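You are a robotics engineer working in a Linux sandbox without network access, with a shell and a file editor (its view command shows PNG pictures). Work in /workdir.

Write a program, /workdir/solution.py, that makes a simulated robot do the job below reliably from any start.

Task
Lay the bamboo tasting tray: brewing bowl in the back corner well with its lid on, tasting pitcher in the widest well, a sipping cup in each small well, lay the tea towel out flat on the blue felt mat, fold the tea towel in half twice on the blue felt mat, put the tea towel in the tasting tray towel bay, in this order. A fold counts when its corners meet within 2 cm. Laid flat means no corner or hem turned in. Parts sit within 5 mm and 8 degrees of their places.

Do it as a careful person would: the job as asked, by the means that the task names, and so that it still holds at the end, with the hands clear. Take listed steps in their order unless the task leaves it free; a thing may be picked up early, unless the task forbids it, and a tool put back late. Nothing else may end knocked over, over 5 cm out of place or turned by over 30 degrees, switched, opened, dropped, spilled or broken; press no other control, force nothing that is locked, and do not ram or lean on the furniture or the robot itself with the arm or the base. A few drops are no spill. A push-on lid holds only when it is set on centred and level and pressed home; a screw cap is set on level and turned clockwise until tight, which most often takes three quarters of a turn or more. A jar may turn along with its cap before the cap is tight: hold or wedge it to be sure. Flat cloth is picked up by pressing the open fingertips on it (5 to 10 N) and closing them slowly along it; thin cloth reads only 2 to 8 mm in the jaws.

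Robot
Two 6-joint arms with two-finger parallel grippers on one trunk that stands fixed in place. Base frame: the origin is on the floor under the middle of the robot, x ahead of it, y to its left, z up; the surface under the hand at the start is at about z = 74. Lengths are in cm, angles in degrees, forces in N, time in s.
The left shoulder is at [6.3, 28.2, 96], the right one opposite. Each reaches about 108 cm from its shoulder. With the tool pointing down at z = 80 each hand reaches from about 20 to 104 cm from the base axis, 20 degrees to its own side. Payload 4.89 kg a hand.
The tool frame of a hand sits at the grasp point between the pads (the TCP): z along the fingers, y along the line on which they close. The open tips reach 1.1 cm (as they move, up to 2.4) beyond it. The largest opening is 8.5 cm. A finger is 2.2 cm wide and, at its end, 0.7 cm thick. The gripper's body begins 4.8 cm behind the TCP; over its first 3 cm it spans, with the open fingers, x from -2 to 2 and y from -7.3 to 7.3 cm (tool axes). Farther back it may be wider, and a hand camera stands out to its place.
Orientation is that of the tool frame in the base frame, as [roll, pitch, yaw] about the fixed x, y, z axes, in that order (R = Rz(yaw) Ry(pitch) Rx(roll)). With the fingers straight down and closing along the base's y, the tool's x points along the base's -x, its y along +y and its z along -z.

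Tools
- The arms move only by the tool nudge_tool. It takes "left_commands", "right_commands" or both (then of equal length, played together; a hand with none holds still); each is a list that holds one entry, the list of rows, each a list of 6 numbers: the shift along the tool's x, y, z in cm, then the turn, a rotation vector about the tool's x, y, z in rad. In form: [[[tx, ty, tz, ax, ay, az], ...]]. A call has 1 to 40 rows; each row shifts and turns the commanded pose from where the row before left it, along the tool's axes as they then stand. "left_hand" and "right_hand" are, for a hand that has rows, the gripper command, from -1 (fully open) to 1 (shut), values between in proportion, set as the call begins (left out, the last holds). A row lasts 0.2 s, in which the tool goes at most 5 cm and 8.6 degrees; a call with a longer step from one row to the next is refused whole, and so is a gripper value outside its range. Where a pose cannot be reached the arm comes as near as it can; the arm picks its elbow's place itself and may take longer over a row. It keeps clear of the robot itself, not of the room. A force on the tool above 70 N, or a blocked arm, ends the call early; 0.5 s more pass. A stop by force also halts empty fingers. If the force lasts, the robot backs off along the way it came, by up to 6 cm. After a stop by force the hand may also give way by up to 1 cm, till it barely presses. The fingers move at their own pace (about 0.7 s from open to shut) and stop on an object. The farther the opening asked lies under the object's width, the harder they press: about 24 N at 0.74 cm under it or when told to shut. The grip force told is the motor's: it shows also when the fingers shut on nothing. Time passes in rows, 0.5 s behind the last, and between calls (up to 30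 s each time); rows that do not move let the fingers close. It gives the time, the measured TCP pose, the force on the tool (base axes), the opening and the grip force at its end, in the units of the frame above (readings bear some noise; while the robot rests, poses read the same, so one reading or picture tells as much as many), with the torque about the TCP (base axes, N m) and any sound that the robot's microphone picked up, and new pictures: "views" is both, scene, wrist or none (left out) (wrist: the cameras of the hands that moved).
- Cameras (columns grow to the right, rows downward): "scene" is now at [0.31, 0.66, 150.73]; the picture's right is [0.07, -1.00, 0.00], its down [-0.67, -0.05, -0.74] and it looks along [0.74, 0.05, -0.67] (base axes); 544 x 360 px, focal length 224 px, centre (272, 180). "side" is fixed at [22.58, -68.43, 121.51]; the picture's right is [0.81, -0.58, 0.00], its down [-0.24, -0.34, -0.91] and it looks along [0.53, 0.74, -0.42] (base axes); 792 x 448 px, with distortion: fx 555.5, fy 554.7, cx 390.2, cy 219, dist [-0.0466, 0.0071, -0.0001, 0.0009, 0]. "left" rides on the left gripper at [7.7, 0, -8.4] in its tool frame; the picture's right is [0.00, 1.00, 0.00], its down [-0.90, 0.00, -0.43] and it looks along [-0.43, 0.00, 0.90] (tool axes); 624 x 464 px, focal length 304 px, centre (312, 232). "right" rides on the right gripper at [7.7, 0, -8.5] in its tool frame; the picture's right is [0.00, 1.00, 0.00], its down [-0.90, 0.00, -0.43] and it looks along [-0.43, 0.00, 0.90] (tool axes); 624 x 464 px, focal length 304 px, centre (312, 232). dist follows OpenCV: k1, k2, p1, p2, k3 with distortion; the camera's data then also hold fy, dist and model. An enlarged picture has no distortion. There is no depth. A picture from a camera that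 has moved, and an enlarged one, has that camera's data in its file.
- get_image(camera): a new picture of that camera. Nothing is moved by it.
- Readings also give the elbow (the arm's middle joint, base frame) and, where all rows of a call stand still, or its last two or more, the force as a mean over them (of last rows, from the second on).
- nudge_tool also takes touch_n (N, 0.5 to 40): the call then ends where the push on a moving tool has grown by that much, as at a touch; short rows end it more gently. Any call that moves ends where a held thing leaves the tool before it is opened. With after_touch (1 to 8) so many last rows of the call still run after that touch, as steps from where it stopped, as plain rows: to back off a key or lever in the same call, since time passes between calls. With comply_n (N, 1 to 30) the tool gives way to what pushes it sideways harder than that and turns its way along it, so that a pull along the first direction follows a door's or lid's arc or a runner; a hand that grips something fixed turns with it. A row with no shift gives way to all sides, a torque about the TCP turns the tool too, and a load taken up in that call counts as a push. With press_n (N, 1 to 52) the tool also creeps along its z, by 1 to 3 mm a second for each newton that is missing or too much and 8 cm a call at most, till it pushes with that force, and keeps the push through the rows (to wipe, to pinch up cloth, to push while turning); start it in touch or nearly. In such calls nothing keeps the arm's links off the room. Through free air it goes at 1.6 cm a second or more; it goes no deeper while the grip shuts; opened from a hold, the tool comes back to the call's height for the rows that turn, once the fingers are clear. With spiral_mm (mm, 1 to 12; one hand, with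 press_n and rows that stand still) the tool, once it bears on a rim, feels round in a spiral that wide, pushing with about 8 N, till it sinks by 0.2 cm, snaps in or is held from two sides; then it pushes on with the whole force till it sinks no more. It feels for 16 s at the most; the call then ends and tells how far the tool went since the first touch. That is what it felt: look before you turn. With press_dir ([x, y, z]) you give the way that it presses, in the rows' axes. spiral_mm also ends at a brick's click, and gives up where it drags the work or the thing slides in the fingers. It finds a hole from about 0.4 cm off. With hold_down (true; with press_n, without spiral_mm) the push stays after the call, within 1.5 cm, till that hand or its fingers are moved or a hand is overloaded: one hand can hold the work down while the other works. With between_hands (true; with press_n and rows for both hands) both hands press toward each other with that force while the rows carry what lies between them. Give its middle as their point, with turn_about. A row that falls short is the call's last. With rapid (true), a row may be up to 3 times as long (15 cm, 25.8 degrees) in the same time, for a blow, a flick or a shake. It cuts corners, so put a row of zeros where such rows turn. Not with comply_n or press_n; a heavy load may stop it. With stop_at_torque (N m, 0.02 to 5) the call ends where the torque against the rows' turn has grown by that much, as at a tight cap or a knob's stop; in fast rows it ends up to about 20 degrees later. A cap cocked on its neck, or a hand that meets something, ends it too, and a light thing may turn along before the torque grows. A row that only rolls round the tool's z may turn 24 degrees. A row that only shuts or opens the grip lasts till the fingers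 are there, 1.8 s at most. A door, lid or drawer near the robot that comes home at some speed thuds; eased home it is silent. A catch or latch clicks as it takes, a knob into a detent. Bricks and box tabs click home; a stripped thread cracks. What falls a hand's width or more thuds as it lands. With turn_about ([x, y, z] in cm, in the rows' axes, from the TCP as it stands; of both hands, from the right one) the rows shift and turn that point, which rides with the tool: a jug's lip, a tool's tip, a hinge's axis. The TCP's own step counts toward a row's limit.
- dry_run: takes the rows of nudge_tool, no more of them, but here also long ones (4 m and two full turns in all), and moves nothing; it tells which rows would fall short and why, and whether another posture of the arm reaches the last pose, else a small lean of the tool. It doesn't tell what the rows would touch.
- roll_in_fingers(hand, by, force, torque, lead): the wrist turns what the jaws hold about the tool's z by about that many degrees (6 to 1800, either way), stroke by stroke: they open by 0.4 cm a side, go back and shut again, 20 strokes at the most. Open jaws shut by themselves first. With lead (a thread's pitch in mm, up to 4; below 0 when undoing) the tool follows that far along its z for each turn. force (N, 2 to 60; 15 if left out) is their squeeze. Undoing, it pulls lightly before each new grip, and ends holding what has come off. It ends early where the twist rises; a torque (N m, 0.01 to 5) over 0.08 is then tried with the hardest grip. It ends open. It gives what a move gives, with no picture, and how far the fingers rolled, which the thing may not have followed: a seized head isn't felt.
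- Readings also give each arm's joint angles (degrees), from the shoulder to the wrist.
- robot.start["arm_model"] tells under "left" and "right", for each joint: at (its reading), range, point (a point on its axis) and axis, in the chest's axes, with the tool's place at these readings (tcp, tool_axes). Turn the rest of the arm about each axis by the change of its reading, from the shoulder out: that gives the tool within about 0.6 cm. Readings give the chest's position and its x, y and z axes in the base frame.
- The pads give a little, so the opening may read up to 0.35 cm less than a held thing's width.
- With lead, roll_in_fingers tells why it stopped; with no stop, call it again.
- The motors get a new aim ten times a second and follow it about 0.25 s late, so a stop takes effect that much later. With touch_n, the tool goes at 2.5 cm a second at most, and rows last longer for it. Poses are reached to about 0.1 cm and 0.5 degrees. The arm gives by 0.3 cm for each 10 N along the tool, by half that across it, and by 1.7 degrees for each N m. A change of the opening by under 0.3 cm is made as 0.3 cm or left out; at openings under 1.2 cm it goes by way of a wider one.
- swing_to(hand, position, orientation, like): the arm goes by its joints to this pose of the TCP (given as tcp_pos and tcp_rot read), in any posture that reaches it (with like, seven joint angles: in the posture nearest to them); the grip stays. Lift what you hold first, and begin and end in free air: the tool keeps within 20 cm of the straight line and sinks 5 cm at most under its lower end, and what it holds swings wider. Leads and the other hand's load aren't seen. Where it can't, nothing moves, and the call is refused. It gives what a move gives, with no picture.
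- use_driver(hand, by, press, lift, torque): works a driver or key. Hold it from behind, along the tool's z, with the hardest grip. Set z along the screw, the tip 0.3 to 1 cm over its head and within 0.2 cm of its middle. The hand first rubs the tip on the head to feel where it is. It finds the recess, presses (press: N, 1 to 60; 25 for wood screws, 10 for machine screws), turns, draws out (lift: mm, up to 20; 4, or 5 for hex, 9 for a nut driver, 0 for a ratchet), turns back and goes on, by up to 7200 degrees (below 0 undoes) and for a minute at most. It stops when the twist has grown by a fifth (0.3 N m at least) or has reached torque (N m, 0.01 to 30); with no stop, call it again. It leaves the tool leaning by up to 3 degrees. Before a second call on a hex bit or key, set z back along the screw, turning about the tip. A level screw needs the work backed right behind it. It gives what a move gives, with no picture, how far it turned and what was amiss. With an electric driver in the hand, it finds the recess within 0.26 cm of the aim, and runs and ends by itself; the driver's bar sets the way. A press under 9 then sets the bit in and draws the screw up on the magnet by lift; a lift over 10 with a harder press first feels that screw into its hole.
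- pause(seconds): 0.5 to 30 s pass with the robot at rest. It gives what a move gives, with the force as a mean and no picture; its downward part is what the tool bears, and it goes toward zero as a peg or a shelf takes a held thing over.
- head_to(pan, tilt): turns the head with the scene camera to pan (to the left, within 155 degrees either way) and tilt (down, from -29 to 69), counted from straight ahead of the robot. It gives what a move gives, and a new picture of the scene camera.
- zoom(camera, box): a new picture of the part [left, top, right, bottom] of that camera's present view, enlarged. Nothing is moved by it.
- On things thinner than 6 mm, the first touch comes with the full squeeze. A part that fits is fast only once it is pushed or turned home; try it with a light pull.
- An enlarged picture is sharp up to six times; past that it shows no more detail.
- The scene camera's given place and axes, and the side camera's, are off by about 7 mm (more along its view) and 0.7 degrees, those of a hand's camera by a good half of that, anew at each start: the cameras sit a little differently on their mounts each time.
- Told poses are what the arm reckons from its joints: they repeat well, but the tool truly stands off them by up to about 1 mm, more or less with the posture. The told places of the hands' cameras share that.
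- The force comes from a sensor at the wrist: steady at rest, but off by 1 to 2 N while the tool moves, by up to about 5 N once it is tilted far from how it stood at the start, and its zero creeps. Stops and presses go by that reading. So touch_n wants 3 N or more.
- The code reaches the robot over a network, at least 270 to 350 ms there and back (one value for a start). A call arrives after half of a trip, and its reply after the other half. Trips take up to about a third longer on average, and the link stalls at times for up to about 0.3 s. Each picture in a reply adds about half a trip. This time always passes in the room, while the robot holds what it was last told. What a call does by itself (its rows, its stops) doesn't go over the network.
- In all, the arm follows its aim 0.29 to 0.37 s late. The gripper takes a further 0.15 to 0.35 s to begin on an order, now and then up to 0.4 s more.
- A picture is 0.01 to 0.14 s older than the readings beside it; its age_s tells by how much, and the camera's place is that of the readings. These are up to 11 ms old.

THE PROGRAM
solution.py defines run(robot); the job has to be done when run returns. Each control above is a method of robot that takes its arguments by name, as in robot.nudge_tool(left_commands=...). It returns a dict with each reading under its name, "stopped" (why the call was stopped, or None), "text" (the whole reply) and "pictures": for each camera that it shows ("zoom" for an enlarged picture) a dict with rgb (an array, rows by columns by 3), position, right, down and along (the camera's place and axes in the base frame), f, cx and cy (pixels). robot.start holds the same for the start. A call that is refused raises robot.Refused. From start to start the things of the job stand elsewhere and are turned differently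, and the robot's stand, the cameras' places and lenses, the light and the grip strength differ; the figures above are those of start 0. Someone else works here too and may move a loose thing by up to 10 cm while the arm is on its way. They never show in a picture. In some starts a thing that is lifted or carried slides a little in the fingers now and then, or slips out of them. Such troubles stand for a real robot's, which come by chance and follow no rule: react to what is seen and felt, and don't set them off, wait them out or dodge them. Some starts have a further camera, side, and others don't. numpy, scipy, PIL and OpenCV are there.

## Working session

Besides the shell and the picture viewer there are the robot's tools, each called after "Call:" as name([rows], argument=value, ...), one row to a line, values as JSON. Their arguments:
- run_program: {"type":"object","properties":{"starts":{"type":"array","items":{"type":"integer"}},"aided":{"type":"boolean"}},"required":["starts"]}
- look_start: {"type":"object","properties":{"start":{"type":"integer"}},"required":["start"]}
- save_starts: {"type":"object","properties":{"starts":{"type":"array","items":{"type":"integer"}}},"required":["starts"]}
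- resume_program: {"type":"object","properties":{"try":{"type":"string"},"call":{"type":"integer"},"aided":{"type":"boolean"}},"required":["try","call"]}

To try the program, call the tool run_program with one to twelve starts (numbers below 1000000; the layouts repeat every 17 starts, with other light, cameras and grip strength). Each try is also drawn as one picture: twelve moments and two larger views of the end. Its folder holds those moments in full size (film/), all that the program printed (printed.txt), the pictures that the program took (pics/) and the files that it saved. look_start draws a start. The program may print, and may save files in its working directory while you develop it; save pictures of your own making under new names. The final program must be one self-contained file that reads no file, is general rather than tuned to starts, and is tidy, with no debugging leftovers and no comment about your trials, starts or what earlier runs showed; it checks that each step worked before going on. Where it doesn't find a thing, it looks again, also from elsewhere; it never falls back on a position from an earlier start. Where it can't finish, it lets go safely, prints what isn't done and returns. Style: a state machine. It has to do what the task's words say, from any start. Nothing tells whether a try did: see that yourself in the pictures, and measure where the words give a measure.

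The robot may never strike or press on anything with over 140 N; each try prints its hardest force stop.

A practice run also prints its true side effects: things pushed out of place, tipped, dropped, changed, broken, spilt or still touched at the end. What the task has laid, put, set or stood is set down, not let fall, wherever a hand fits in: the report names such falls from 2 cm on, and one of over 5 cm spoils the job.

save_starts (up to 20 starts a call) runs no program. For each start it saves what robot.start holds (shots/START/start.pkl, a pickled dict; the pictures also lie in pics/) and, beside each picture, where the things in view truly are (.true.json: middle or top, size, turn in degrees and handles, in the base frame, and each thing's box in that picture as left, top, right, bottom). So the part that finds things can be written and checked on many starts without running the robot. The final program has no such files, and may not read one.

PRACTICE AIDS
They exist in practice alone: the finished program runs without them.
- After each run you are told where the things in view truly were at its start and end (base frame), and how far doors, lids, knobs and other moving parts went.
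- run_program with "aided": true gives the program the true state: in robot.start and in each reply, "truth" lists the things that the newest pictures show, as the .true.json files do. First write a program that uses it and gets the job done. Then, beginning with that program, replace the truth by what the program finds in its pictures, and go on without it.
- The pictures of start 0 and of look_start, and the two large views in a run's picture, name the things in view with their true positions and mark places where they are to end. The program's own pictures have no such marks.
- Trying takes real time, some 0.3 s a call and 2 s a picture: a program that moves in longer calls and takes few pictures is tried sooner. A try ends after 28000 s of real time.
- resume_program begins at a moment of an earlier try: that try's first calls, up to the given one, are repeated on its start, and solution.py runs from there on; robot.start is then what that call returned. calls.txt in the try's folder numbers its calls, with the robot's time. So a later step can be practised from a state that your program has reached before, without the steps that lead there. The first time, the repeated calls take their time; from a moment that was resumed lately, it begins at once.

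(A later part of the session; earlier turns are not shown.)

```bash
cd /workdir && cat src/p8_job.py
```

```text
# ---------------------------------------------------------------- the job

STEPS = ("lay the tea things in the tray", "lay the towel out flat on the mat", "fold the towel in half",
         "fold it in half again", "put it in the bay")
CRUMPLED, SPREAD, FOLDED_ONCE, FOLDED_TWICE, STOWED = range(5)
MOST_VISITS = {"find_mat": 6, "calibrate_cameras": 3, "measure_table": 3, "inspect_tray": 30, "take_thing": 24,
               "carry_thing": 20, "set_thing_down": 20, "inspect_towel": 70}
# So often a thing is set down for neatness' sake, and a step with the towel is tried before it is spread anew.
MOST_TRIES = 3
MOST_TROUBLES_IN_A_ROW = 6
# A thing that has just been set down is set again if it is farther off its well's middle, or its spout more turned.
NEAT_OFFSETS, NEAT_TURN = {BOWL: 0.22, LID: 0.38, PITCHER: 0.3, CUP: 0.3}, 4.5


class Job:
    """A state machine: each state is a method that does one step, checks it and gives the next state."""

    def __init__(self, robot):
        self.robot = robot
        self.body = Body(robot)
        self.mat = self.table = self.cloth = None
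        self.mat_views = []
        self.visits, self.tries = Counter(), Counter()
        self.fallback = self.find_mat
        self.tray_laid, self.stage = False, CRUMPLED
        self.bowl_offset, self.placings = np.zeros(2), []
        self.thing = self.grip = self.turn_by = self.target = self.placing = self.lying = None
        self.towel = self.towel_place = self.flat_size = self.lengths = self.overhangs = self.wanted = None
        self.area_at_lift = 0.0

    def run(self):
        state, troubles = self.find_mat, 0
        while (state is not None and troubles < MOST_TROUBLES_IN_A_ROW
               and self.visits[state.__name__] < MOST_VISITS.get(state.__name__, 12)):
            self.visits[state.__name__] += 1
            self.tries[state.__name__] += 1
            try:
                state, troubles = state(), 0
            except (Trouble, ValueError, self.robot.Refused) as trouble:
                print(f"{state.__name__}: {trouble}")
                self.let_go()
                state, troubles = self.find_towel if isinstance(trouble, Lost) else self.fallback, troubles + 1
        self.let_go()
        left_over = STEPS[:1] * (not self.tray_laid) + STEPS[1 + self.stage:]
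        print("Not done: " + "; ".join(left_over) if left_over else "Done.")

    def let_go(self):
        """Set down whatever the hands hold, open them and lift them clear."""
        body = self.body
        if self.fallback == self.inspect_towel:
            self.cloth.put_down()
        for hand in HANDS:
            if body.squeeze(hand) > 2 and body.opening(hand) > 1.2:
                body.shift([hand], (TABLE_Z + 2 - body.position(hand)[2]) * UP, step=0.3, touch_n=4)
                body.hold([hand], opening=min(body.opening(hand) + 1.8, MAX_OPENING))
            if body.position(hand)[2] < TABLE_Z + 14:
                body.shift([hand], (TABLE_Z + 15 - body.position(hand)[2]) * UP)
            if body.opening(hand) < MAX_OPENING - 0.3:
                body.hold([hand], opening=MAX_OPENING)

    def look_around(self, attempt):
        """A picture from the head, which turns elsewhere with each attempt."""
        return self.body.overview(pan=(-30, 0, 30)[attempt % 3])

    # ---- finding the work place

    def find_mat(self):
        """Find the mat with the head's camera, turning the head if it isn't in the picture."""
        view = self.look_around(self.visits["find_mat"])
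        view = replace(view, clear=(view.hsv[..., 0] > 211).astype(np.float32) + (view.hsv[..., 0] < 190))
        self.mat = rough_place([view], BLUE, MAT_Z, Rect(np.array([82.0, 0.0]), 0.0, np.array([70.0, 150.0])), 6.0)
        if self.mat is None:
            return self.find_mat
        return self.calibrate_cameras

    def calibrate_cameras(self):
        """Each hand looks at the mat from several sides, which shows how its camera is really mounted."""
        body = self.body
        for hand, other in (("right", "left"), ("left", "right")):
            body.park(other)
            body.camera_error[hand], views = np.zeros(6), []
            for x, y, z, yaw, lean in ((-4, 3, 29, 80, 0), (-11, 8, 26, 0, 0), (0, 0, 14, 0, 0),
                                       (-1, 3, 16, -90, -15), (-4, 3, 29, -90, 0)):
                place = lifted(self.mat.centre + (x, y * SIDE[hand]), TABLE_Z + z)
                body.travel(hand, (place, tool_down(yaw * SIDE[hand], lean)), opening=MAX_OPENING, settle=1)
                views.append(body.look(hand))
            result = calibrate(views, self.mat.centre)
            if result is None:
                raise Trouble("the mat's outline is not clear")
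            body.camera_error[hand], self.mat = result
            self.mat_views += [view.shifted(body.camera_error[hand]) for view in views]
        return self.measure_table

    def look_down(self, places):
        """The left hand's pictures from over these places, which count from the middle of the mat."""
        body, views = self.body, []
        for place in sorted(places, key=lambda place: place[1], reverse=body.position("left")[1] > 22):
            body.travel("left", (lifted(self.mat.centre + place, TABLE_Z + 23), tool_down(-110, -25)),
                        opening=MAX_OPENING, settle=1)
            views.append(body.look("left"))
        return views

    def measure_table(self):
        """Find the table's front edge, over which the towel is to stand out, and the edges by the walls."""
        body, mat = self.body, self.mat
        self.fallback = self.measure_table
        views = self.mat_views + self.look_down(np.array([(-1, 16), (13, 41)]) - 4 * self.visits["measure_table"])
        front, back, left = (table_edge(views, mat.centre + start, np.array(way)) for start, way in (
            ((-mat.size[0] / 2 - 1, 0), (-1, 0)), ((mat.size[0] / 2 + 1, 0), (1, 0)), ((15, 42), (0, 1))))
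        body.walls = np.array([back, left]) + WALL_GAP
        self.table, self.cloth = Table(body, mat), Folding(body, mat, front)
        return self.inspect_tray

    # ---- the tea things

    def survey(self):
        """Look over the table's left part, and from further places if something is missing."""
        table, views = self.table, []
        for places in (((-1, 8), (5, 24), (9, 41), (-5, 41)), ((-12, -5), (-8, 20), (10, 30), (-8, 48))):
            views += self.look_down(places)
            tray = find_tray(views, table.area, table.tray)
            if tray is None:
                continue
            table.tray = tray
            table.things = find_things(views, table.area, table.tray, self.mat)
            lid = self.seated(LID, lifted(table.tray.at(*WELLS[0][1]), WELL_Z + LID_SEAT), 1.5)
            if lid is not None:
                table.things = [thing for thing in table.things if thing.kind is not BOWL]
                table.things.append(Thing(BOWL, lifted(table.tray.at(*WELLS[0][1] + self.bowl_offset), WELL_Z)))
            if len(table.things) + (self.grip is not None) >= sum(kind.count for kind in KINDS):
                break
        if tray is None:
            raise Trouble("the tray is not to be seen")
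        return views

    def seated(self, kind, goal, within=0.35):
        return next((thing for thing in self.table.things if thing.kind is kind
                     and dist(thing.foot[:2], goal[:2]) < within and abs(thing.foot[2] - goal[2]) < 0.5), None)

    def goal(self, kind, well):
        if kind is LID:
            return lifted(self.table.tray.at(*well + self.bowl_offset), WELL_Z + LID_SEAT)
        return lifted(self.table.tray.at(*well), WELL_Z)

    def is_askew(self, thing, well, views):
        """Whether a thing is the last one set down and is worth setting again, to be well within the limits."""
        tray, placing = self.table.tray, (thing.kind, well)
        if self.placings[-1:] != [placing] or self.placings.count(placing) >= MOST_TRIES:
            return False
        return (dist(tray.local(thing.foot), well) > NEAT_OFFSETS[thing.kind]
                or thing.kind is PITCHER and abs(wrap(tray.yaw - spout_heading(views, thing))) > NEAT_TURN)

    def inspect_tray(self):
        """See which things sit in their places, and choose the next one."""
        self.grip, self.tray_laid, self.fallback = None, False, self.inspect_tray
        self.body.park("right")
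        views, table, done = self.survey(), self.table, []
        for kind, well, _ in (WELLS[0], (LID, *WELLS[0][1:]), *WELLS[1:]):
            goal = self.goal(kind, well)
            thing = self.seated(kind, goal)
            if thing is None or self.is_askew(thing, well, views):
                break
            done.append(thing)
            if kind is BOWL:
                self.bowl_offset = table.tray.local(thing.foot) - well
        else:
            self.tray_laid, self.placings = True, []
            return self.withdraw if self.stage == STOWED else self.find_towel
        spare = [thing for thing in table.things if thing.kind is kind and not any(thing is d for d in done)]
        if not spare:
            self.lying = find_lying_pitcher(views, table.area, table.tray, table.things) if kind is PITCHER else None
            if self.lying is None:
                raise Trouble(f"the {kind.name} is not to be seen")
            return self.right_pitcher
        self.placing = kind, well
        self.thing, self.target = min(spare, key=lambda thing: dist(thing.foot, goal)), goal
        self.turn_by = wrap(table.tray.yaw - spout_heading(views, self.thing)) if kind is PITCHER else None
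        return self.take_thing

    def ignored(self):
        """The things that the held one may come close to."""
        return [self.thing] + [thing for thing in self.table.things if thing.kind is BOWL and self.thing.kind is LID
                               and thing.foot[2] > TABLE_Z + 1]

    def take_thing(self):
        """Come down on the thing, looking again on the way, and grip it."""
        body, table, thing = self.body, self.table, self.thing
        kind = thing.kind
        grip = table.plan_grip(thing, self.target, self.ignored(), self.turn_by)
        if grip is None:
            self.target, self.turn_by = table.free_spot(thing.foot), None
            grip = table.plan_grip(thing, self.target, self.ignored(), None)
        if grip is None:
            raise Trouble(f"no way to take the {kind.name}")
        body.travel("left", raised(grip.pose(thing.foot), HOVER), opening=MAX_OPENING, settle=1)
        for height in (kind.bite + 1.5, 0.0):
            view = body.look("left")
            seen = locate([view], kind, thing.foot, 1.0)
            if seen.score < LEAST_SCORE or dist(seen.foot, thing.foot) > 0.7 or self.neighbour_moved(view):
                self.let_go()
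                return self.inspect_tray
            thing.foot = seen.foot
            if height:
                body.go({"left": [raised(grip.pose(thing.foot), height)]}, step=2.5, opening=grip.opening, settle=1)
        self.close_on(grip, thing.foot)
        self.grip = grip
        return self.carry_thing

    def close_on(self, grip, place):
        """Lower the open fingers round a thing and shut them on it."""
        body, kind = self.body, grip.kind
        if body.move({"left": [grip.pose(place)]}, step=0.3, touch_n=5):
            if body.position("left")[2] > grip.pose(place)[0][2] + 0.4:
                raise Trouble(f"the fingers met something beside the {kind.name}")
            body.shift(["left"], 0.12 * UP)
        body.hold(["left"], opening=max(kind.grip_width - 1.2, 0.0))
        if abs(body.opening("left") - kind.grip_width) > 0.55 or body.squeeze("left") < 5:
            body.hold(["left"], opening=grip.opening)
            raise Trouble(f"the {kind.name} is not in the fingers")

    def right_pitcher(self):
        """Take the pitcher that has fallen on its side to the mat, turning it upright on the way if that can be."""
        body, table, middle, mouth = self.body, self.table, self.lying[:3], self.lying[3]
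        print("The pitcher lies on its side.")
        self.target = table.free_spot(self.mat.centre + (-4, 8)) + PITCHER.radius * UP
        grips = table.plan_righting(middle, mouth, self.target)
        if grips is None:
            raise Trouble("no way to take the pitcher")
        grip, self.grip = grips
        body.travel("left", raised(grip.pose(middle), HOVER), opening=MAX_OPENING, settle=1)
        body.go({"left": [raised(grip.pose(middle), 4.5)]}, step=2.5, opening=grip.opening, settle=1)
        if lying_fit([body.look("left")], self.lying[None], 0.6)[0] < LEAST_LYING_FIT / 2:
            raise Trouble("the pitcher is no longer where it was")
        self.close_on(grip, middle)
        body.go({"left": [raised(grip.pose(middle), 6.0)]}, step=1.2)
        body.travel("left", raised(self.grip.pose(self.target), 6.0), step=2.5)
        return self.set_thing_down

    def neighbour_moved(self, view):
        """Whether a thing that this picture should show is gone from its place."""
        for thing in self.table.things:
            if (thing is not self.thing and thing.foot[2] < TABLE_Z + 1 and dist(thing.foot, self.thing.foot) < 18
                    and view.sample(view.clear, thing.rim[None]).min() > 0.9
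                    and locate([view], thing.kind, thing.foot, 0.8).score < 0.7 * LEAST_SCORE):
                return True
        return False

    def carry_thing(self):
        """Lift the thing and carry it low to its place; it goes back if it slides or the tray has moved."""
        body, table, grip, thing = self.body, self.table, self.grip, self.thing
        foot = body.position("left") - grip.pose(np.zeros(3))[0]
        cost, release = table.best_release(grip, self.target, self.ignored(), self.turn_by)
        if cost == np.inf:
            raise Trouble(f"no room to set the {thing.kind.name} down")
        path = table.carry_path(grip, foot, release, self.target, self.ignored())
        gripped = body.look("left")
        body.go({"left": path[:1]}, step=1.2, settle=2)
        if sameness(gripped, body.look("left"), thing) < LEAST_SAMENESS:
            print(f"The {thing.kind.name} has slid in the fingers.")
            self.target = foot
            return self.set_thing_down
        body.go({"left": path[1:]}, step=2.5, settle=1)
        if body.opening("left") < thing.kind.grip_width - 0.8:
            raise Trouble(f"the {thing.kind.name} has left the fingers")
        held = Thing(thing.kind, body.position("left") - release.pose(np.zeros(3))[0])
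        view = body.look("left").without(np.vstack([held.rim, lifted(held.rim, held.foot[2])]))
        if table.tray.outside(self.target) < 0 and fit_tray([view], table.tray, 0.45)[1] < 0.2:
            print("The tray is no longer where it was.")
            body.go({"left": path[-2::-1]}, step=2.5)
            self.target = foot
        else:
            self.grip = release
        return self.set_thing_down

    def set_thing_down(self):
        """Lower the thing till it touches; if it meets the edge of its seat, feel round for the lowest spot."""
        body = self.body
        position, rotation = self.grip.pose(self.target)

        def height_at(offset, rise):
            for stop, rise in ((0.7, rise), (-1.3, 0.0)):
                z = body.position("left")[2] + rise
                body.go({"left": [raised(body.pose("left"), rise), (lifted(position[:2] + offset, z), rotation)]},
                        step=0.5)
                if body.shift(["left"], (position[2] + stop - z) * UP, step=0.13, touch_n=3.5):
                    break
            return body.position("left")[2] - position[2]

        offsets = [np.zeros(2), *(0.35 * direction(np.arange(0, 360, 60)).T)]
        heights = [height_at(offsets[0], 0.0)]
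        if self.table.tray.outside(self.target) < 0:
            self.placings.append(self.placing)
            while heights[-1] > max(0.27, heights[0] - 0.25) and len(heights) < len(offsets):
                heights.append(height_at(offsets[len(heights)], 0.9))
            if heights[-1] > max(0.27, heights[0] - 0.25):
                height_at(offsets[0], 0.9)
        body.hold(["left"], opening=self.grip.opening)
        body.shift(["left"], (HOVER - 2) * UP, step=2.0)
        body.hold(["left"], opening=MAX_OPENING)
        return self.inspect_tray

    # ---- the towel

    def find_towel(self):
        """With the hands out of the way, the head's camera shows roughly where the towel lies."""
        self.body.park(*HANDS)
        patch = Patch(self.mat.centre, (32.0, 60.0), 0.4)
        blot, _ = red_blot(patch, [self.look_around(self.visits["find_towel"])], CLOTH_Z, self.mat.centre)
        self.towel_place, self.fallback = patch.points[blot].mean(0), self.inspect_towel
        return self.inspect_towel

    def inspect_towel(self):
        """Look at the towel, and go on with the step that suits its shape, unless that has failed too often."""
        towel = self.towel = self.cloth.look(self.towel_place)
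        looked_at, self.towel_place = self.towel_place, towel.centre
        if not towel.whole and dist(looked_at, towel.centre) > 3:
            return self.inspect_towel
        stage, step = self.judge(towel)
        if stage not in (CRUMPLED, STOWED) and self.tries[step.__name__] >= MOST_TRIES:
            step = self.spread_towel
        if step == self.spread_towel and towel.outline[:, 0].min() < self.cloth.edge + 0.5:
            return self.draw_back
        self.stage = stage
        return step

    def judge(self, towel):
        """How far the towel has come, and the step that is due."""
        on_mat = self.mat.outside(towel.outline).max() < 1.0
        if on_mat and towel.is_flat(self.visits["spread_towel"]):
            self.flat_size = np.sort(TOWEL_SIZE)[np.argsort(towel.box.size)]
            return SPREAD, self.fold_once
        if self.stage == CRUMPLED or abs(towel.box.yaw) > 20:
            return CRUMPLED, self.spread_towel
        if on_mat:
            self.lengths = {hand: np.ptp(towel.extent(y)) for hand, y in self.cloth.lanes(towel).items()}
        strip = halved(self.flat_size, 0)[::-1]
        if towel.is_folded(strip) and (on_mat or self.stage >= FOLDED_ONCE):
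            ready = self.hangs_over(np.interp(strip[0], TOWEL_SIZE, STRIP_OVERHANGS), self.fold_again)
            return FOLDED_ONCE, self.fold_again if ready else self.slide_strip
        slack = 1.2 if self.stage >= FOLDED_TWICE else 0.0
        if towel.is_folded(halved(strip, 0), slack) and self.stage >= (FOLDED_ONCE if on_mat else FOLDED_TWICE):
            if bay_of(self.table.tray).outside(towel.outline).max() < 0.3 and towel.is_neat():
                return STOWED, self.inspect_tray
            if self.table.tray.outside(towel.outline).min() > 0:
                ready = self.hangs_over(SQUARE_OVERHANG, self.stow_square)
                return FOLDED_TWICE, self.stow_square if ready else self.push_square
        return CRUMPLED, self.spread_towel

    def hangs_over(self, wanted, step):
        """Whether the towel stands out over the table's edge far enough for a step; each miss asks for more."""
        self.overhangs = self.cloth.overhangs(self.towel)
        self.wanted = wanted + 0.5 * self.tries[step.__name__]
        return min(self.overhangs.values()) > self.wanted - 1.1

    def spread_towel(self):
        """Lift the towel by a hem; by one tip if there is none, or if the last lift did not open it further."""
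        towel, cloth = self.towel, self.cloth
        opened = towel.area > min(1.1 * self.area_at_lift, 0.7 * TOWEL_SIZE.prod())
        lift = cloth.plan_lift(towel) if opened and self.tries["spread_towel"] <= MOST_TRIES else None
        self.stage = CRUMPLED
        if lift is None:
            cloth.shake_out(towel)
        else:
            cloth.spread(towel, *lift)
        self.area_at_lift = 0.0 if lift is None else towel.area
        self.tries.clear()
        self.towel_place = self.mat.centre
        return self.inspect_towel

    def draw_back(self):
        self.towel_place = self.towel.centre + (12, 0)
        self.cloth.draw_back(self.towel)
        if self.visits["draw_back"] == 1:
            self.tries.clear()
        return self.inspect_towel

    def fold_once(self):
        self.towel_place = self.mat.centre
        self.cloth.fold_flat(self.towel, self.flat_size[0])
        return self.inspect_towel

    def slide_strip(self):
        self.towel_place = np.array([self.cloth.edge + 4, self.towel.centre[1]])
        self.cloth.slide_strip(self.towel, self.overhangs, self.wanted)
        return self.inspect_towel

    def fold_again(self):
        self.cloth.fold_strip(self.towel, self.overhangs, self.lengths)
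        self.towel_place = np.array([self.cloth.edge + 14, self.towel.centre[1]])
        return self.find_bay

    def find_bay(self):
        """See where the tray stands now."""
        self.body.park("right")
        self.survey()
        return self.inspect_towel

    def push_square(self):
        self.towel_place = np.array([self.cloth.edge + 2, self.towel.centre[1]])
        self.cloth.push_square(self.towel, self.overhangs, self.wanted)
        return self.inspect_towel

    def stow_square(self):
        bay = bay_of(self.table.tray)
        self.cloth.stow(self.towel, self.overhangs, np.mean(list(self.lengths.values())), bay)
        self.towel_place = bay.centre
        return self.inspect_towel

    def withdraw(self):
        self.body.park(*HANDS)


def run(robot):
    Job(robot).run()
```

```bash
cd /workdir && cat dev/x63.py; for s in 0 2 5 3; do echo == $s; grep -v "^\s*$" runs/063_start$s/log.txt | cut -c1-220 | head -60; done
```

```text
import traceback
def truth_p(r):
    t = r.truth.get("tasting pitcher", {}); return t.get("centre"), t.get("yaw"), t.get("tilt")
class TrayJob(Job):
    laid = 0
    def tip(self):
        b, T, rng = self.body, self.table, self.rng
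        self.laid += 1
        middle = self.thing.foot + 2.4 * UP
        for _ in range(400):
            g = WaistGrip(PITCHER, 15 * rng.integers(-12, 12), rng.choice([-45, 45]))
            place = np.array([rng.uniform(86, 103), rng.uniform(18, 42), TABLE_Z + 3.6]) if rng.random() < .75 else lifted(bay_of(T.tray).at(rng.uniform(0, 6), rng.uniform(2, 7)), BAY_Z + 3.6)
            r = WaistGrip(PITCHER, 15 * rng.integers(-12, 12), g.lean - np.sign(g.lean) * rng.choice([65, 75, 90]))
            if T.grip_cost(g, middle, [self.thing]) < 30 and T.grip_cost(r, place, [self.thing]) < 50 and min(t.clearance(place[None] - 2 * UP) for t in T.things if t is not self.thing) > 3.5:
                break
        else:
            log("NOTE cannot tip"); return self.take_thing
        b.travel("left", raised(g.pose(middle), HOVER), opening=g.opening, settle=1)
        b.go({"left": [raised(g.pose(middle), 3)]}); self.close_on(g, middle)
        b.go({"left": [raised(g.pose(middle), 9)]}); b.travel("left", raised(r.pose(place), 7))
        b.go({"left": [r.pose(place)]}, step=2); b.hold(["left"], opening=7.5); b.shift(["left"], 10 * UP)
        return self.inspect_tray
    def inspect_tray(self):
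        out = super().inspect_tray()
        log("NOTE", out.__name__, self.thing and self.thing.kind.name[-4:], truth_p(self.robot), self.lying if out == self.right_pitcher else "")
        if out == self.take_thing and self.thing.kind is PITCHER and self.laid < 2:
            return self.tip
        if out == self.take_thing and self.thing.kind is CUP:
            return None
        return out
_pr = Table.plan_righting
def _pr2(s, *a):
    g = _pr(s, *a); log("NOTE   plan", g and [(round(x.yaw), x.lean) for x in g]); return g
Table.plan_righting = _pr2
def run(robot):
    job = TrayJob(Spy(robot)); job.rng = np.random.default_rng(which(robot))
    try: job.run()
    except Exception: log("NOTE CRASH", traceback.format_exc()[-900:])
== 0
      tw [[80.0, -33.5, 74.1], [85.5, -37.3, 74.1], [72.6, -39.1, 74.1], [66.9, -22.2, 74.7]] 78.1 0.37
  [1 head_to]
  [2 t=3.2 5s n=3 ] l [63.96, 38.0, 101.95] F[0.3, 0.6, 0.2] w=8.53 g=0.1 
  [3 t=6.5 8s n=11 ] r [76.17, -8.63, 102.95] F[-0.6, -0.3, -0.3] w=8.53 g=0.2 
  [4 pic right]
  [5 t=10.3 12s n=11 ] r [69.26, -13.58, 100.0] F[0.1, 0.3, -0.2] w=8.53 g=0.1 
  [6 pic right]
  [7 t=13.1 15s n=6 ] r [80.09, -5.55, 88.0] F[-0.3, -0.4, 0.2] w=8.53 g=0.0 
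  [8 pic right]
  [9 t=17.4 20s n=14 ] r [79.24, -8.57, 89.99] F[-0.9, -0.1, 0.4] w=8.53 g=0.0 
  [10 pic right]
  [11 t=19.8 23s n=4 ] r [76.18, -8.69, 102.97] F[-0.6, 0.1, 0.2] w=8.53 g=0.0 
  [12 pic right]
  [13 t=24.4 30s n=11 ] r [64.12, -38.0, 102.05] F[-0.1, 0.1, -0.1] w=8.53 g=0.1 
  [14 t=27.7 34s n=11 ] l [76.99, -2.44, 103.06] F[0.7, 0.9, -0.1] w=8.53 g=0.0 
  [15 pic left]
  [16 t=31.5 39s n=11 ] l [69.93, 2.56, 99.97] F[0.2, 0.2, 0.7] w=8.53 g=0.1 
  [17 pic left]
  [18 t=34.3 44s n=6 ] l [81.05, -5.45, 87.97] F[0.2, 0.2, 0.6] w=8.53 g=0.1 
  [19 pic left]
  [20 t=40.4 52s n=22 ] l [79.98, -2.4, 90.04] F[-0.3, 0.9, 0.0] w=8.53 g=0.0 
  [21 pic left]
  [22 t=42.8 55s n=4 ] l [76.99, -2.42, 102.97] F[-0.1, 0.8, -1.2] w=8.53 g=0.0 
  [23 pic left]
  [24 t=46.5 62s n=7 ] l [75.94, 6.48, 97.08] F[-0.2, 0.5, 0.3] w=8.53 g=0.0 
  [25 pic left]
  [26 t=49.7 66s n=8 ] l [89.93, 31.44, 96.97] F[0.1, 0.7, 0.0] w=8.53 g=0.0 
  [27 pic left]
  [28 t=51.7 69s n=1 ] r [64.03, -37.98, 101.97] F[0.1, 0.3, 0.3] w=8.53 g=0.1 
  [29 t=53.1 71s n=2 ] l [89.96, 35.42, 96.99] F[-0.3, 0.1, 0.7] w=8.53 g=0.0 
  [30 pic left]
  [31 t=55.8 75s n=5 ] l [75.86, 35.5, 97.06] F[0.0, 0.0, 0.8] w=8.53 g=0.1 
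  [32 pic left]
  [33 t=58.6 79s n=6 ] l [85.99, 18.52, 96.89] F[-0.3, 1.5, 0.5] w=8.53 g=0.2 
  [34 pic left]
  [35 t=61.1 83s n=5 ] l [79.96, 2.48, 96.99] F[-0.3, 1.2, 0.7] w=8.53 g=0.1 
  [36 pic left]
NOTE take_thing bowl ([90.9, 25.2, 76.4], -3.0, 0) 
  [37 t=77.1 131s n=12 ] l [91.92, 49.04, 88.87] F[-0.6, 1.1, -0.3] w=8.53 g=0.0 
  [38 pic left]
  [39 t=79.5 135s n=4 ] l [91.8, 48.97, 82.43] F[-0.3, 1.2, 1.0] w=8.24 g=0.0 
  [40 pic left]
  [41 t=83.6 139s n=12 {'touch_n': 5}] l [91.83, 48.99, 78.84] F[-0.3, 1.1, 1.0] w=8.24 g=0.0 
  [42 t=85.4 142s n=1 ] l [91.83, 48.98, 78.87] F[-0.3, 0.7, 1.1] w=6.32 g=23.4 
  [43 pic left]
  [44 t=88.2 147s n=6 ] l [91.83, 48.97, 83.21] F[0.1, 1.0, -0.8] w=6.32 g=23.8 
      MOVED brewing bowl [91.8, 48.8, 80.8] -6.0 0
  [45 pic left]
  [46 t=91.3 153s n=7 ] l [78.79, 43.97, 83.24] F[-0.3, 1.3, -0.3] w=6.32 g=23.7 
      MOVED brewing bowl [78.8, 43.8, 80.8] -6.0 1
  [47 pic left]
  [48 t=93.6 158s n=2 ] l [78.85, 43.92, 83.22] F[0.0, 0.5, -0.6] w=6.32 g=23.9 
  [49 t=98.5 165s n=19 {'touch_n': 3.5}] l [78.86, 44.0, 80.94] F[-0.3, 0.9, 0.4] w=6.32 g=23.8 
      MOVED brewing bowl [78.8, 43.8, 78.5] -7.0 0
  [50 t=99.9 167s n=2 ] l [78.86, 43.89, 80.91] F[-0.8, 0.9, 0.1] w=6.32 g=23.4 
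  [51 t=102.7 171s n=17 {'touch_n': 3.5}] l [78.87, 43.89, 80.18] F[-0.2, 1.3, 1.1] w=6.32 g=23.9 stopped in row 10 (left hand): the force on the tool changed by as much as was asked; the 
      MOVED brewing bowl [78.9, 43.8, 77.7] -6.0 0
  [52 t=104.4 173s n=1 ] l [78.86, 43.89, 80.18] F[-0.7, 1.1, 0.6] w=8.21 g=0.0 
  [53 t=106.4 175s n=5 ] l [78.85, 43.9, 88.17] F[-0.4, 1.3, 0.1] w=8.21 g=0.0 
  [54 t=108.3 178s n=1 ] l [78.86, 43.89, 88.17] F[-0.7, 1.0, -0.4] w=8.47 g=0.1 
== 2
      tw [[80.0, -33.5, 74.1], [85.5, -37.3, 74.1], [72.6, -39.1, 74.1], [66.9, -22.2, 74.7]] 78.1 0.37
  [1 head_to]
  [2 t=3.3 5s n=4 ] l [63.98, 37.95, 102.0] F[-0.3, -0.3, -0.3] w=8.5 g=0.1 
  [3 t=6.5 8s n=11 ] r [75.19, -9.79, 102.91] F[0.2, 0.6, 0.3] w=8.5 g=0.0 
  [4 pic right]
  [5 t=10.2 13s n=11 ] r [68.25, -14.79, 100.1] F[0.9, 0.6, -0.3] w=8.5 g=0.2 
  [6 pic right]
  [7 t=12.9 16s n=6 ] r [79.06, -6.78, 87.95] F[-0.2, 0.4, 0.3] w=8.5 g=0.1 
  [8 pic right]
  [9 t=17.2 21s n=14 ] r [78.14, -9.76, 89.97] F[1.6, -0.1, 0.3] w=8.5 g=0.1 
  [10 pic right]
  [11 t=19.5 25s n=4 ] r [75.21, -9.81, 103.02] F[0.5, 0.5, -0.7] w=8.5 g=0.0 
  [12 pic right]
  [13 t=24.0 32s n=11 ] r [64.05, -38.07, 101.99] F[0.5, 0.5, -0.4] w=8.5 g=0.1 
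  [14 t=27.2 35s n=11 ] l [76.94, -2.51, 102.97] F[-0.4, 0.1, 0.0] w=8.5 g=0.0 
  [15 pic left]
  [16 t=30.8 39s n=11 ] l [69.93, 2.68, 100.02] F[0.1, -0.6, 0.2] w=8.5 g=0.0 
  [17 pic left]
  [18 t=33.6 46s n=6 ] l [80.96, -5.57, 88.01] F[-0.1, 0.0, 0.2] w=8.5 g=0.2 
  [19 pic left]
  [20 t=39.6 54s n=22 ] l [79.9, -2.38, 89.97] F[-0.1, -1.2, 0.5] w=8.5 g=0.1 
  [21 pic left]
  [22 t=41.9 58s n=4 ] l [76.96, -2.42, 103.03] F[0.2, 0.0, -0.1] w=8.5 g=0.0 
  [23 pic left]
  [24 t=45.7 65s n=7 ] l [75.94, 6.52, 97.0] F[-0.3, -2.0, 0.5] w=8.5 g=0.0 
  [25 pic left]
  [26 t=48.8 71s n=8 ] l [90.07, 31.51, 96.97] F[-0.5, -1.4, 0.8] w=8.5 g=0.0 
  [27 pic left]
  [28 t=50.7 75s n=1 ] r [64.0, -38.03, 102.03] F[0.6, 0.3, -0.1] w=8.5 g=0.0 
  [29 t=52.0 76s n=2 ] l [90.03, 35.52, 97.02] F[-0.7, -2.0, 0.6] w=8.5 g=0.1 
  [30 pic left]
  [31 t=54.6 79s n=5 ] l [75.96, 35.53, 96.99] F[-0.1, -1.5, 0.7] w=8.5 g=0.0 
  [32 pic left]
  [33 t=57.3 83s n=6 ] l [86.02, 18.62, 96.93] F[-0.5, -1.9, 0.5] w=8.5 g=0.1 
  [34 pic left]
  [35 t=59.8 87s n=5 ] l [80.03, 2.5, 96.99] F[0.3, -1.5, 0.8] w=8.5 g=0.0 
  [36 pic left]
NOTE take_thing bowl ([94.6, 27.7, 76.4], -10.0, 0) 
  [37 t=74.8 137s n=12 ] l [93.23, 45.47, 88.79] F[0.1, -1.9, -0.1] w=8.5 g=0.0 
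  [38 pic left]
  [39 t=77.1 141s n=4 ] l [93.22, 45.45, 82.31] F[0.3, -1.9, 0.0] w=8.23 g=0.1 
  [40 pic left]
  [41 t=81.1 145s n=12 {'touch_n': 5}] l [93.05, 45.46, 78.87] F[0.2, -1.5, -0.2] w=8.23 g=0.1 
  [42 t=82.7 148s n=1 ] l [93.06, 45.46, 78.91] F[0.4, -1.4, 1.1] w=6.32 g=35.3 
  [43 pic left]
  [44 t=85.4 153s n=6 ] l [93.13, 45.46, 83.15] F[0.2, -1.8, -1.2] w=6.32 g=35.9 
      MOVED brewing bowl [93.2, 45.3, 80.7] 11.0 0
  [45 pic left]
  [46 t=88.8 159s n=9 ] l [77.81, 46.69, 83.29] F[0.6, -1.8, -0.7] w=6.32 g=35.1 
      MOVED brewing bowl [77.9, 46.5, 80.8] 11.0 0
  [47 pic left]
  [48 t=91.1 165s n=2 ] l [77.92, 46.65, 83.26] F[0.3, -1.6, -0.9] w=6.32 g=36.0 
  [49 t=95.9 172s n=19 {'touch_n': 3.5}] l [77.93, 46.76, 80.89] F[0.4, -2.0, -0.8] w=6.32 g=35.7 
      MOVED brewing bowl [78.0, 46.6, 78.4] 11.0 0
  [50 t=97.3 175s n=2 ] l [77.82, 46.75, 80.85] F[0.0, -1.8, -0.9] w=6.32 g=35.9 
  [51 t=99.8 179s n=16 {'touch_n': 3.5}] l [77.84, 46.75, 80.23] F[0.2, -1.8, 0.2] w=6.32 g=35.6 stopped in row 9 (left hand): the force on the tool changed by as much as was asked; the c
      MOVED brewing bowl [77.9, 46.6, 77.7] 11.0 0
  [52 t=101.4 181s n=1 ] l [77.84, 46.75, 80.24] F[-0.1, -1.6, -0.3] w=8.19 g=0.0 
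  [53 t=103.4 183s n=5 ] l [77.8, 46.74, 88.21] F[0.3, -1.7, -0.4] w=8.19 g=0.1 
  [54 t=105.2 185s n=1 ] l [77.81, 46.74, 88.22] F[0.3, -1.7, -0.3] w=8.46 g=0.1 
== 5
      tw [[80.0, -33.5, 74.1], [85.5, -37.3, 74.1], [72.6, -39.1, 74.1], [66.9, -22.2, 74.7]] 78.1 0.37
  [1 head_to]
  [2 t=3.0 4s n=2 ] l [64.03, 37.98, 101.97] F[0.3, 0.4, 0.3] w=8.51 g=0.1 
  [3 t=6.3 8s n=11 ] r [77.13, -8.6, 102.92] F[-0.7, -0.1, -0.6] w=8.51 g=0.1 
  [4 pic right]
  [5 t=10.1 13s n=11 ] r [70.26, -13.66, 100.07] F[-0.3, -0.5, -0.3] w=8.51 g=0.1 
  [6 pic right]
  [7 t=12.8 17s n=6 ] r [81.21, -5.5, 87.95] F[-0.3, -0.3, -0.4] w=8.51 g=0.0 
  [8 pic right]
  [9 t=17.3 22s n=14 ] r [80.2, -8.66, 90.06] F[-0.7, 0.9, -1.3] w=8.51 g=0.1 
  [10 pic right]
  [11 t=19.7 25s n=4 ] r [77.14, -8.54, 102.97] F[-0.4, 0.2, -0.1] w=8.51 g=0.1 
  [12 pic right]
  [13 t=24.2 33s n=11 ] r [63.91, -38.02, 102.15] F[-0.4, 1.1, -0.2] w=8.51 g=0.0 
  [14 t=27.4 36s n=11 ] l [77.05, -2.55, 102.96] F[-0.1, 0.2, 0.1] w=8.51 g=0.0 
  [15 pic left]
  [16 t=31.2 43s n=11 ] l [70.18, 2.46, 100.02] F[0.2, 0.7, -0.3] w=8.51 g=0.0 
  [17 pic left]
  [18 t=34.0 46s n=6 ] l [81.1, -5.6, 87.96] F[-0.3, 0.4, -0.2] w=8.51 g=0.1 
  [19 pic left]
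  [20 t=40.5 53s n=23 ] l [80.19, -2.43, 90.0] F[-0.4, 1.2, 0.2] w=8.51 g=0.0 
  [21 pic left]
  [22 t=42.9 57s n=4 ] l [77.16, -2.61, 103.03] F[0.2, 0.0, -0.5] w=8.51 g=0.1 
  [23 pic left]
  [24 t=46.8 64s n=7 ] l [76.06, 6.54, 97.0] F[-1.1, 0.9, 0.8] w=8.51 g=0.1 
  [25 pic left]
  [26 t=50.0 69s n=8 ] l [90.08, 31.51, 97.07] F[-1.1, 0.9, 0.7] w=8.51 g=0.0 
  [27 pic left]
  [28 t=52.0 73s n=1 ] r [63.97, -38.02, 102.01] F[-0.9, 0.4, 0.2] w=8.51 g=0.1 
  [29 t=53.5 75s n=2 ] l [90.1, 35.48, 96.99] F[-1.0, 1.0, 0.7] w=8.51 g=0.1 
  [30 pic left]
  [31 t=56.1 79s n=5 ] l [76.07, 35.52, 96.99] F[-0.6, 1.0, 0.4] w=8.51 g=0.1 
  [32 pic left]
  [33 t=58.9 82s n=6 ] l [86.06, 18.52, 96.93] F[-1.5, 1.3, 0.2] w=8.51 g=0.0 
  [34 pic left]
  [35 t=61.5 86s n=5 ] l [80.15, 2.46, 97.07] F[-1.1, 1.3, 1.0] w=8.51 g=0.1 
  [36 pic left]
NOTE take_thing bowl ([94.0, 28.0, 76.4], 0.0, 0) 
  [37 t=77.6 138s n=12 ] l [97.48, 47.97, 88.63] F[-0.9, 1.2, 0.6] w=8.51 g=0.0 
  [38 pic left]
  [39 t=81.0 143s n=4 ] l [97.48, 48.06, 82.41] F[-1.1, 1.5, 0.4] w=8.24 g=0.0 
  [40 pic left]
  [41 t=85.0 149s n=12 {'touch_n': 5}] l [97.41, 47.84, 78.86] F[-1.2, 1.7, 0.4] w=8.24 g=0.0 
  [42 t=86.8 151s n=1 ] l [97.41, 47.83, 78.88] F[-1.0, 1.6, 1.1] w=6.32 g=30.5 
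  [43 pic left]
  [44 t=89.7 157s n=6 ] l [97.38, 47.84, 83.19] F[-0.7, 1.1, -0.7] w=6.32 g=30.5 
      MOVED brewing bowl [97.3, 47.7, 80.7] 16.0 0
  [45 pic left]
  [46 t=93.1 164s n=9 ] l [79.34, 49.84, 83.36] F[-0.6, 1.2, -0.5] w=6.32 g=30.4 
      MOVED brewing bowl [79.3, 49.7, 80.9] 31.0 1
  [47 pic left]
  [48 t=95.4 169s n=2 ] l [79.36, 49.84, 83.43] F[-0.3, 1.1, -0.3] w=6.32 g=30.5 
  [49 t=100.4 178s n=20 {'touch_n': 3.5}] l [79.37, 49.91, 80.88] F[-0.5, 1.1, -0.1] w=6.32 g=31.0 
      MOVED brewing bowl [79.3, 49.7, 78.4] 31.0 0
  [50 t=101.8 182s n=2 ] l [79.25, 49.78, 80.87] F[-0.8, 1.1, -0.4] w=6.32 g=30.5 
  [51 t=104.3 185s n=16 {'touch_n': 3.5}] l [79.28, 49.82, 80.19] F[-0.6, 1.4, 1.0] w=6.32 g=31.1 stopped in row 8 (left hand): the force on the tool changed by as much as was asked; the c
      MOVED brewing bowl [79.3, 49.6, 77.7] 31.0 0
  [52 t=106.2 188s n=1 ] l [79.28, 49.82, 80.19] F[-0.8, 1.2, 0.6] w=8.19 g=0.0 
  [53 t=108.2 191s n=5 ] l [79.26, 49.79, 88.21] F[-0.5, 1.3, 0.4] w=8.19 g=0.0 
  [54 t=110.1 193s n=1 ] l [79.27, 49.8, 88.22] F[-0.3, 1.3, 0.4] w=8.48 g=0.2 
== 3
      tw [[80.0, -33.5, 74.1], [85.5, -37.3, 74.1], [72.6, -39.1, 74.1], [66.9, -22.2, 74.7]] 78.1 0.37
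  [1 head_to]
  [2 t=3.2 5s n=3 ] l [64.01, 37.98, 101.98] F[-0.4, 0.2, 0.1] w=8.52 g=0.0 
  [3 t=6.5 8s n=11 ] r [75.75, -8.38, 103.0] F[-0.3, -0.5, -1.0] w=8.52 g=0.1 
  [4 pic right]
  [5 t=10.2 12s n=11 ] r [68.85, -13.43, 100.06] F[-0.4, 0.6, -0.6] w=8.52 g=0.0 
  [6 pic right]
  [7 t=12.9 16s n=6 ] r [79.76, -5.44, 87.89] F[-0.9, 0.0, 0.2] w=8.52 g=0.0 
  [8 pic right]
  [9 t=17.3 22s n=14 ] r [78.83, -8.4, 90.01] F[0.5, -0.2, -0.9] w=8.52 g=0.1 
  [10 pic right]
  [11 t=19.6 25s n=4 ] r [75.79, -8.47, 103.03] F[-0.5, -0.5, -0.5] w=8.52 g=0.1 
  [12 pic right]
  [13 t=24.1 33s n=11 ] r [64.02, -38.02, 101.98] F[0.3, -0.3, 0.1] w=8.52 g=0.1 
  [14 t=27.4 37s n=11 ] l [76.95, -2.44, 102.94] F[-0.6, 0.3, 0.5] w=8.52 g=0.1 
  [15 pic left]
  [16 t=31.1 43s n=11 ] l [69.86, 2.56, 100.09] F[0.7, -0.5, 0.4] w=8.52 g=0.0 
  [17 pic left]
  [18 t=34.0 49s n=6 ] l [80.94, -5.4, 88.0] F[-0.5, 0.1, 0.3] w=8.52 g=0.2 
  [19 pic left]
  [20 t=40.0 55s n=22 ] l [79.89, -2.43, 90.0] F[1.1, 0.0, 0.9] w=8.52 g=0.2 
  [21 pic left]
  [22 t=42.3 58s n=4 ] l [76.93, -2.44, 103.06] F[0.4, -0.1, -0.2] w=8.52 g=0.1 
  [23 pic left]
  [24 t=46.1 68s n=7 ] l [75.89, 6.59, 96.94] F[0.5, -1.4, 0.9] w=8.52 g=0.0 
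  [25 pic left]
  [26 t=49.2 72s n=8 ] l [90.09, 31.56, 97.12] F[0.5, -0.9, 0.5] w=8.52 g=0.1 
  [27 pic left]
  [28 t=51.2 76s n=1 ] r [64.02, -38.0, 101.99] F[0.3, -0.4, 0.0] w=8.52 g=0.1 
  [29 t=52.7 78s n=2 ] l [90.01, 35.52, 97.03] F[0.5, -1.0, 0.8] w=8.52 g=0.1 
  [30 pic left]
  [31 t=55.3 82s n=5 ] l [75.89, 35.56, 97.02] F[1.1, -0.2, 0.3] w=8.52 g=0.1 
  [32 pic left]
  [33 t=58.1 86s n=6 ] l [86.03, 18.5, 96.93] F[0.7, 0.0, 0.9] w=8.52 g=0.1 
  [34 pic left]
  [35 t=60.8 90s n=5 ] l [79.94, 2.56, 96.92] F[0.8, -0.1, 1.2] w=8.52 g=0.0 
  [36 pic left]
NOTE take_thing bowl ([92.6, 27.2, 76.4], -4.0, 0) 
  [37 t=76.2 138s n=13 ] l [94.22, 49.78, 88.96] F[0.6, -0.5, 1.2] w=8.52 g=0.0 
  [38 pic left]
  [39 t=78.6 142s n=4 ] l [94.07, 49.76, 82.44] F[0.9, -0.3, 1.8] w=8.25 g=0.0 
  [40 pic left]
  [41 t=82.7 147s n=12 {'touch_n': 5}] l [94.1, 49.75, 78.83] F[0.8, -0.2, 1.3] w=8.25 g=0.0 
  [42 t=84.5 150s n=1 ] l [94.1, 49.74, 78.86] F[0.2, -0.2, 3.5] w=6.33 g=30.8 
  [43 pic left]
  [44 t=87.4 155s n=6 ] l [94.07, 49.73, 83.18] F[1.0, -0.4, 0.5] w=6.33 g=31.0 
      MOVED brewing bowl [94.1, 49.5, 80.7] -22.0 1
  [45 pic left]
  [46 t=90.7 162s n=9 ] l [78.99, 49.67, 83.29] F[0.9, 0.1, 0.6] w=6.33 g=30.9 
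      MOVED brewing bowl [79.0, 49.4, 80.8] -22.0 0
  [47 pic left]
  [48 t=93.0 167s n=2 ] l [79.01, 49.67, 83.25] F[0.9, 0.0, 0.2] w=6.33 g=31.4 
  [49 t=97.8 175s n=19 {'touch_n': 3.5}] l [79.02, 49.78, 80.82] F[1.2, -0.5, 0.7] w=6.27 g=30.7 
      MOVED brewing bowl [79.0, 49.5, 78.4] -18.0 1
  [50 t=99.2 177s n=2 ] l [79.04, 49.68, 80.92] F[0.7, 0.0, 0.3] w=6.27 g=30.6 
  [51 t=101.6 181s n=15 {'touch_n': 3.5}] l [78.99, 49.68, 80.24] F[0.9, -0.7, 1.4] w=6.27 g=30.5 stopped in row 7 (left hand): the force on the tool changed by as much as was asked; the c
      MOVED brewing bowl [79.0, 49.4, 77.8] -18.0 1
  [52 t=103.2 183s n=1 ] l [78.99, 49.68, 80.24] F[0.8, -0.7, 1.3] w=8.16 g=0.2 
  [53 t=105.2 185s n=5 ] l [78.98, 49.7, 88.26] F[0.9, -0.9, 0.9] w=8.16 g=0.2 
  [54 t=107.1 187s n=1 ] l [78.97, 49.69, 88.24] F[0.9, -0.5, 0.9] w=8.52 g=0.1 
```

```bash
cd /workdir && for s in 0 1 2 3 4 5 6 7; do echo == $s; awk '/pic left/{gsub(/[\[\]]/,""); p=p" "$1} /^NOTE/{ if ($0 ~ /right_pitcher/) {n=split(p,a," "); s=""; for(i=(n>8?n-7:1);i<=n;i++) s=s","a[i]; print s, $0}; p=""} ' runs/063_start$s/log.txt | cut -c1-200; done; grep -n "pic left\|NOTE\|not to be" runs/063_start2/log.txt | tail -22 | cut -c1-150; ls runs/063_start2/pics | tail -3
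```

```text
== 0
,118,120,122,124,126,128,130,132 NOTE right_pitcher cher ([75.8, 25.9, 77.1], -105.0, 89) [ 75.46  25.94  77.2  -14.25]
,168,170,172,174,176,178,180,182 NOTE right_pitcher cher ([80.1, 28.8, 77.1], 62.0, 89) [ 80.05  28.79  77.26 152.25]
== 1
,102,104,106,108,110,112,114,116 NOTE right_pitcher cher ([72.7, 35.4, 77.1], -19.0, 89) [ 72.71  35.36  77.22 252.75]
,151,153,155,157,159,161,163,165 NOTE right_pitcher cher ([75.7, 35.7, 77.1], -58.0, 89) [75.74 35.72 77.2  31.5 ]
,183,185,187,189,191,193,195,197 NOTE right_pitcher cher ([76.9, 2.4, 76.9], 62.0, 89) [ 76.73   2.39  77.1  152.25]
== 2
,103,105,107,109,111,113,115,117 NOTE right_pitcher cher ([77.6, 31.9, 77.1], -62.0, 89) [ 77.59  31.84  77.2  210.75]
== 3
,130,132,134,136,138,140,142,144 NOTE right_pitcher cher ([85.7, 22.6, 76.4], 35.0, 89) [ 85.55  22.58  76.62 120.75]
,162,164,166,168,170,172,174,176 NOTE right_pitcher cher ([76.9, 2.6, 76.8], 64.0, 89) [ 76.82   2.54  76.96 151.5 ]
,213,215,217,219,221,223,225,227 NOTE right_pitcher cher ([86.2, 28.5, 76.5], -134.0, 89) [ 86.15  28.43  76.7  136.5 ]
,235,237,239,241,243,245,247,249 NOTE right_pitcher cher ([86.2, 28.5, 76.5], -134.0, 89) [ 86.15  28.43  76.78 135.75]
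== 4
,103,105,107,109,111,113,115,117 NOTE right_pitcher cher ([76.5, 32.3, 77.1], -106.0, 89) [ 76.45  32.35  77.26 165.  ]
,153,155,157,159,161,163,165,167 NOTE right_pitcher cher ([76.3, 31.7, 77.0], -92.0, 89) [ 76.27  31.78  77.2  362.25]
== 5
,103,105,107,109,111,113,115,117 NOTE right_pitcher cher ([74.8, 33.0, 77.1], 76.0, 89) [ 74.57  33.11  77.22 344.25]
,153,155,157,159,161,163,165,167 NOTE right_pitcher cher ([93.3, 41.9, 76.5], -35.0, 89) [93.32 41.84 76.64 57.75]
,185,187,189,191,193,195,197,199 NOTE right_pitcher cher ([77.0, 2.7, 76.8], 59.0, 89) [ 77.09   2.69  77.02 152.25]
== 6
,102,104,106,108,110,112,114,116 NOTE right_pitcher cher ([74.6, 33.0, 77.1], -134.0, 89) [ 74.68  32.98  77.2  313.5 ]
,152,154,156,158,160,162,164,166 NOTE right_pitcher cher ([73.7, 34.1, 77.1], -134.0, 89) [ 73.78  34.09  77.24 284.25]
== 7
,102,104,106,108,110,112,114,116 NOTE right_pitcher cher ([78.1, 33.4, 77.1], -25.0, 89) [ 78.13  33.23  77.16 299.25]
246:  [214 pic left]
248:  [216 pic left]
250:  [218 pic left]
251:PRINT inspect_tray: the tasting pitcher is not to be seen
254:  [221 pic left]
256:  [223 pic left]
258:  [225 pic left]
260:  [227 pic left]
262:  [229 pic left]
264:  [231 pic left]
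266:  [233 pic left]
268:  [235 pic left]
269:PRINT inspect_tray: the tasting pitcher is not to be seen
272:  [238 pic left]
274:  [240 pic left]
276:  [242 pic left]
278:  [244 pic left]
280:  [246 pic left]
282:  [248 pic left]
284:  [250 pic left]
286:  [252 pic left]
287:PRINT inspect_tray: the tasting pitcher is not to be seen
291_left.png
293_left.json
293_left.png
```

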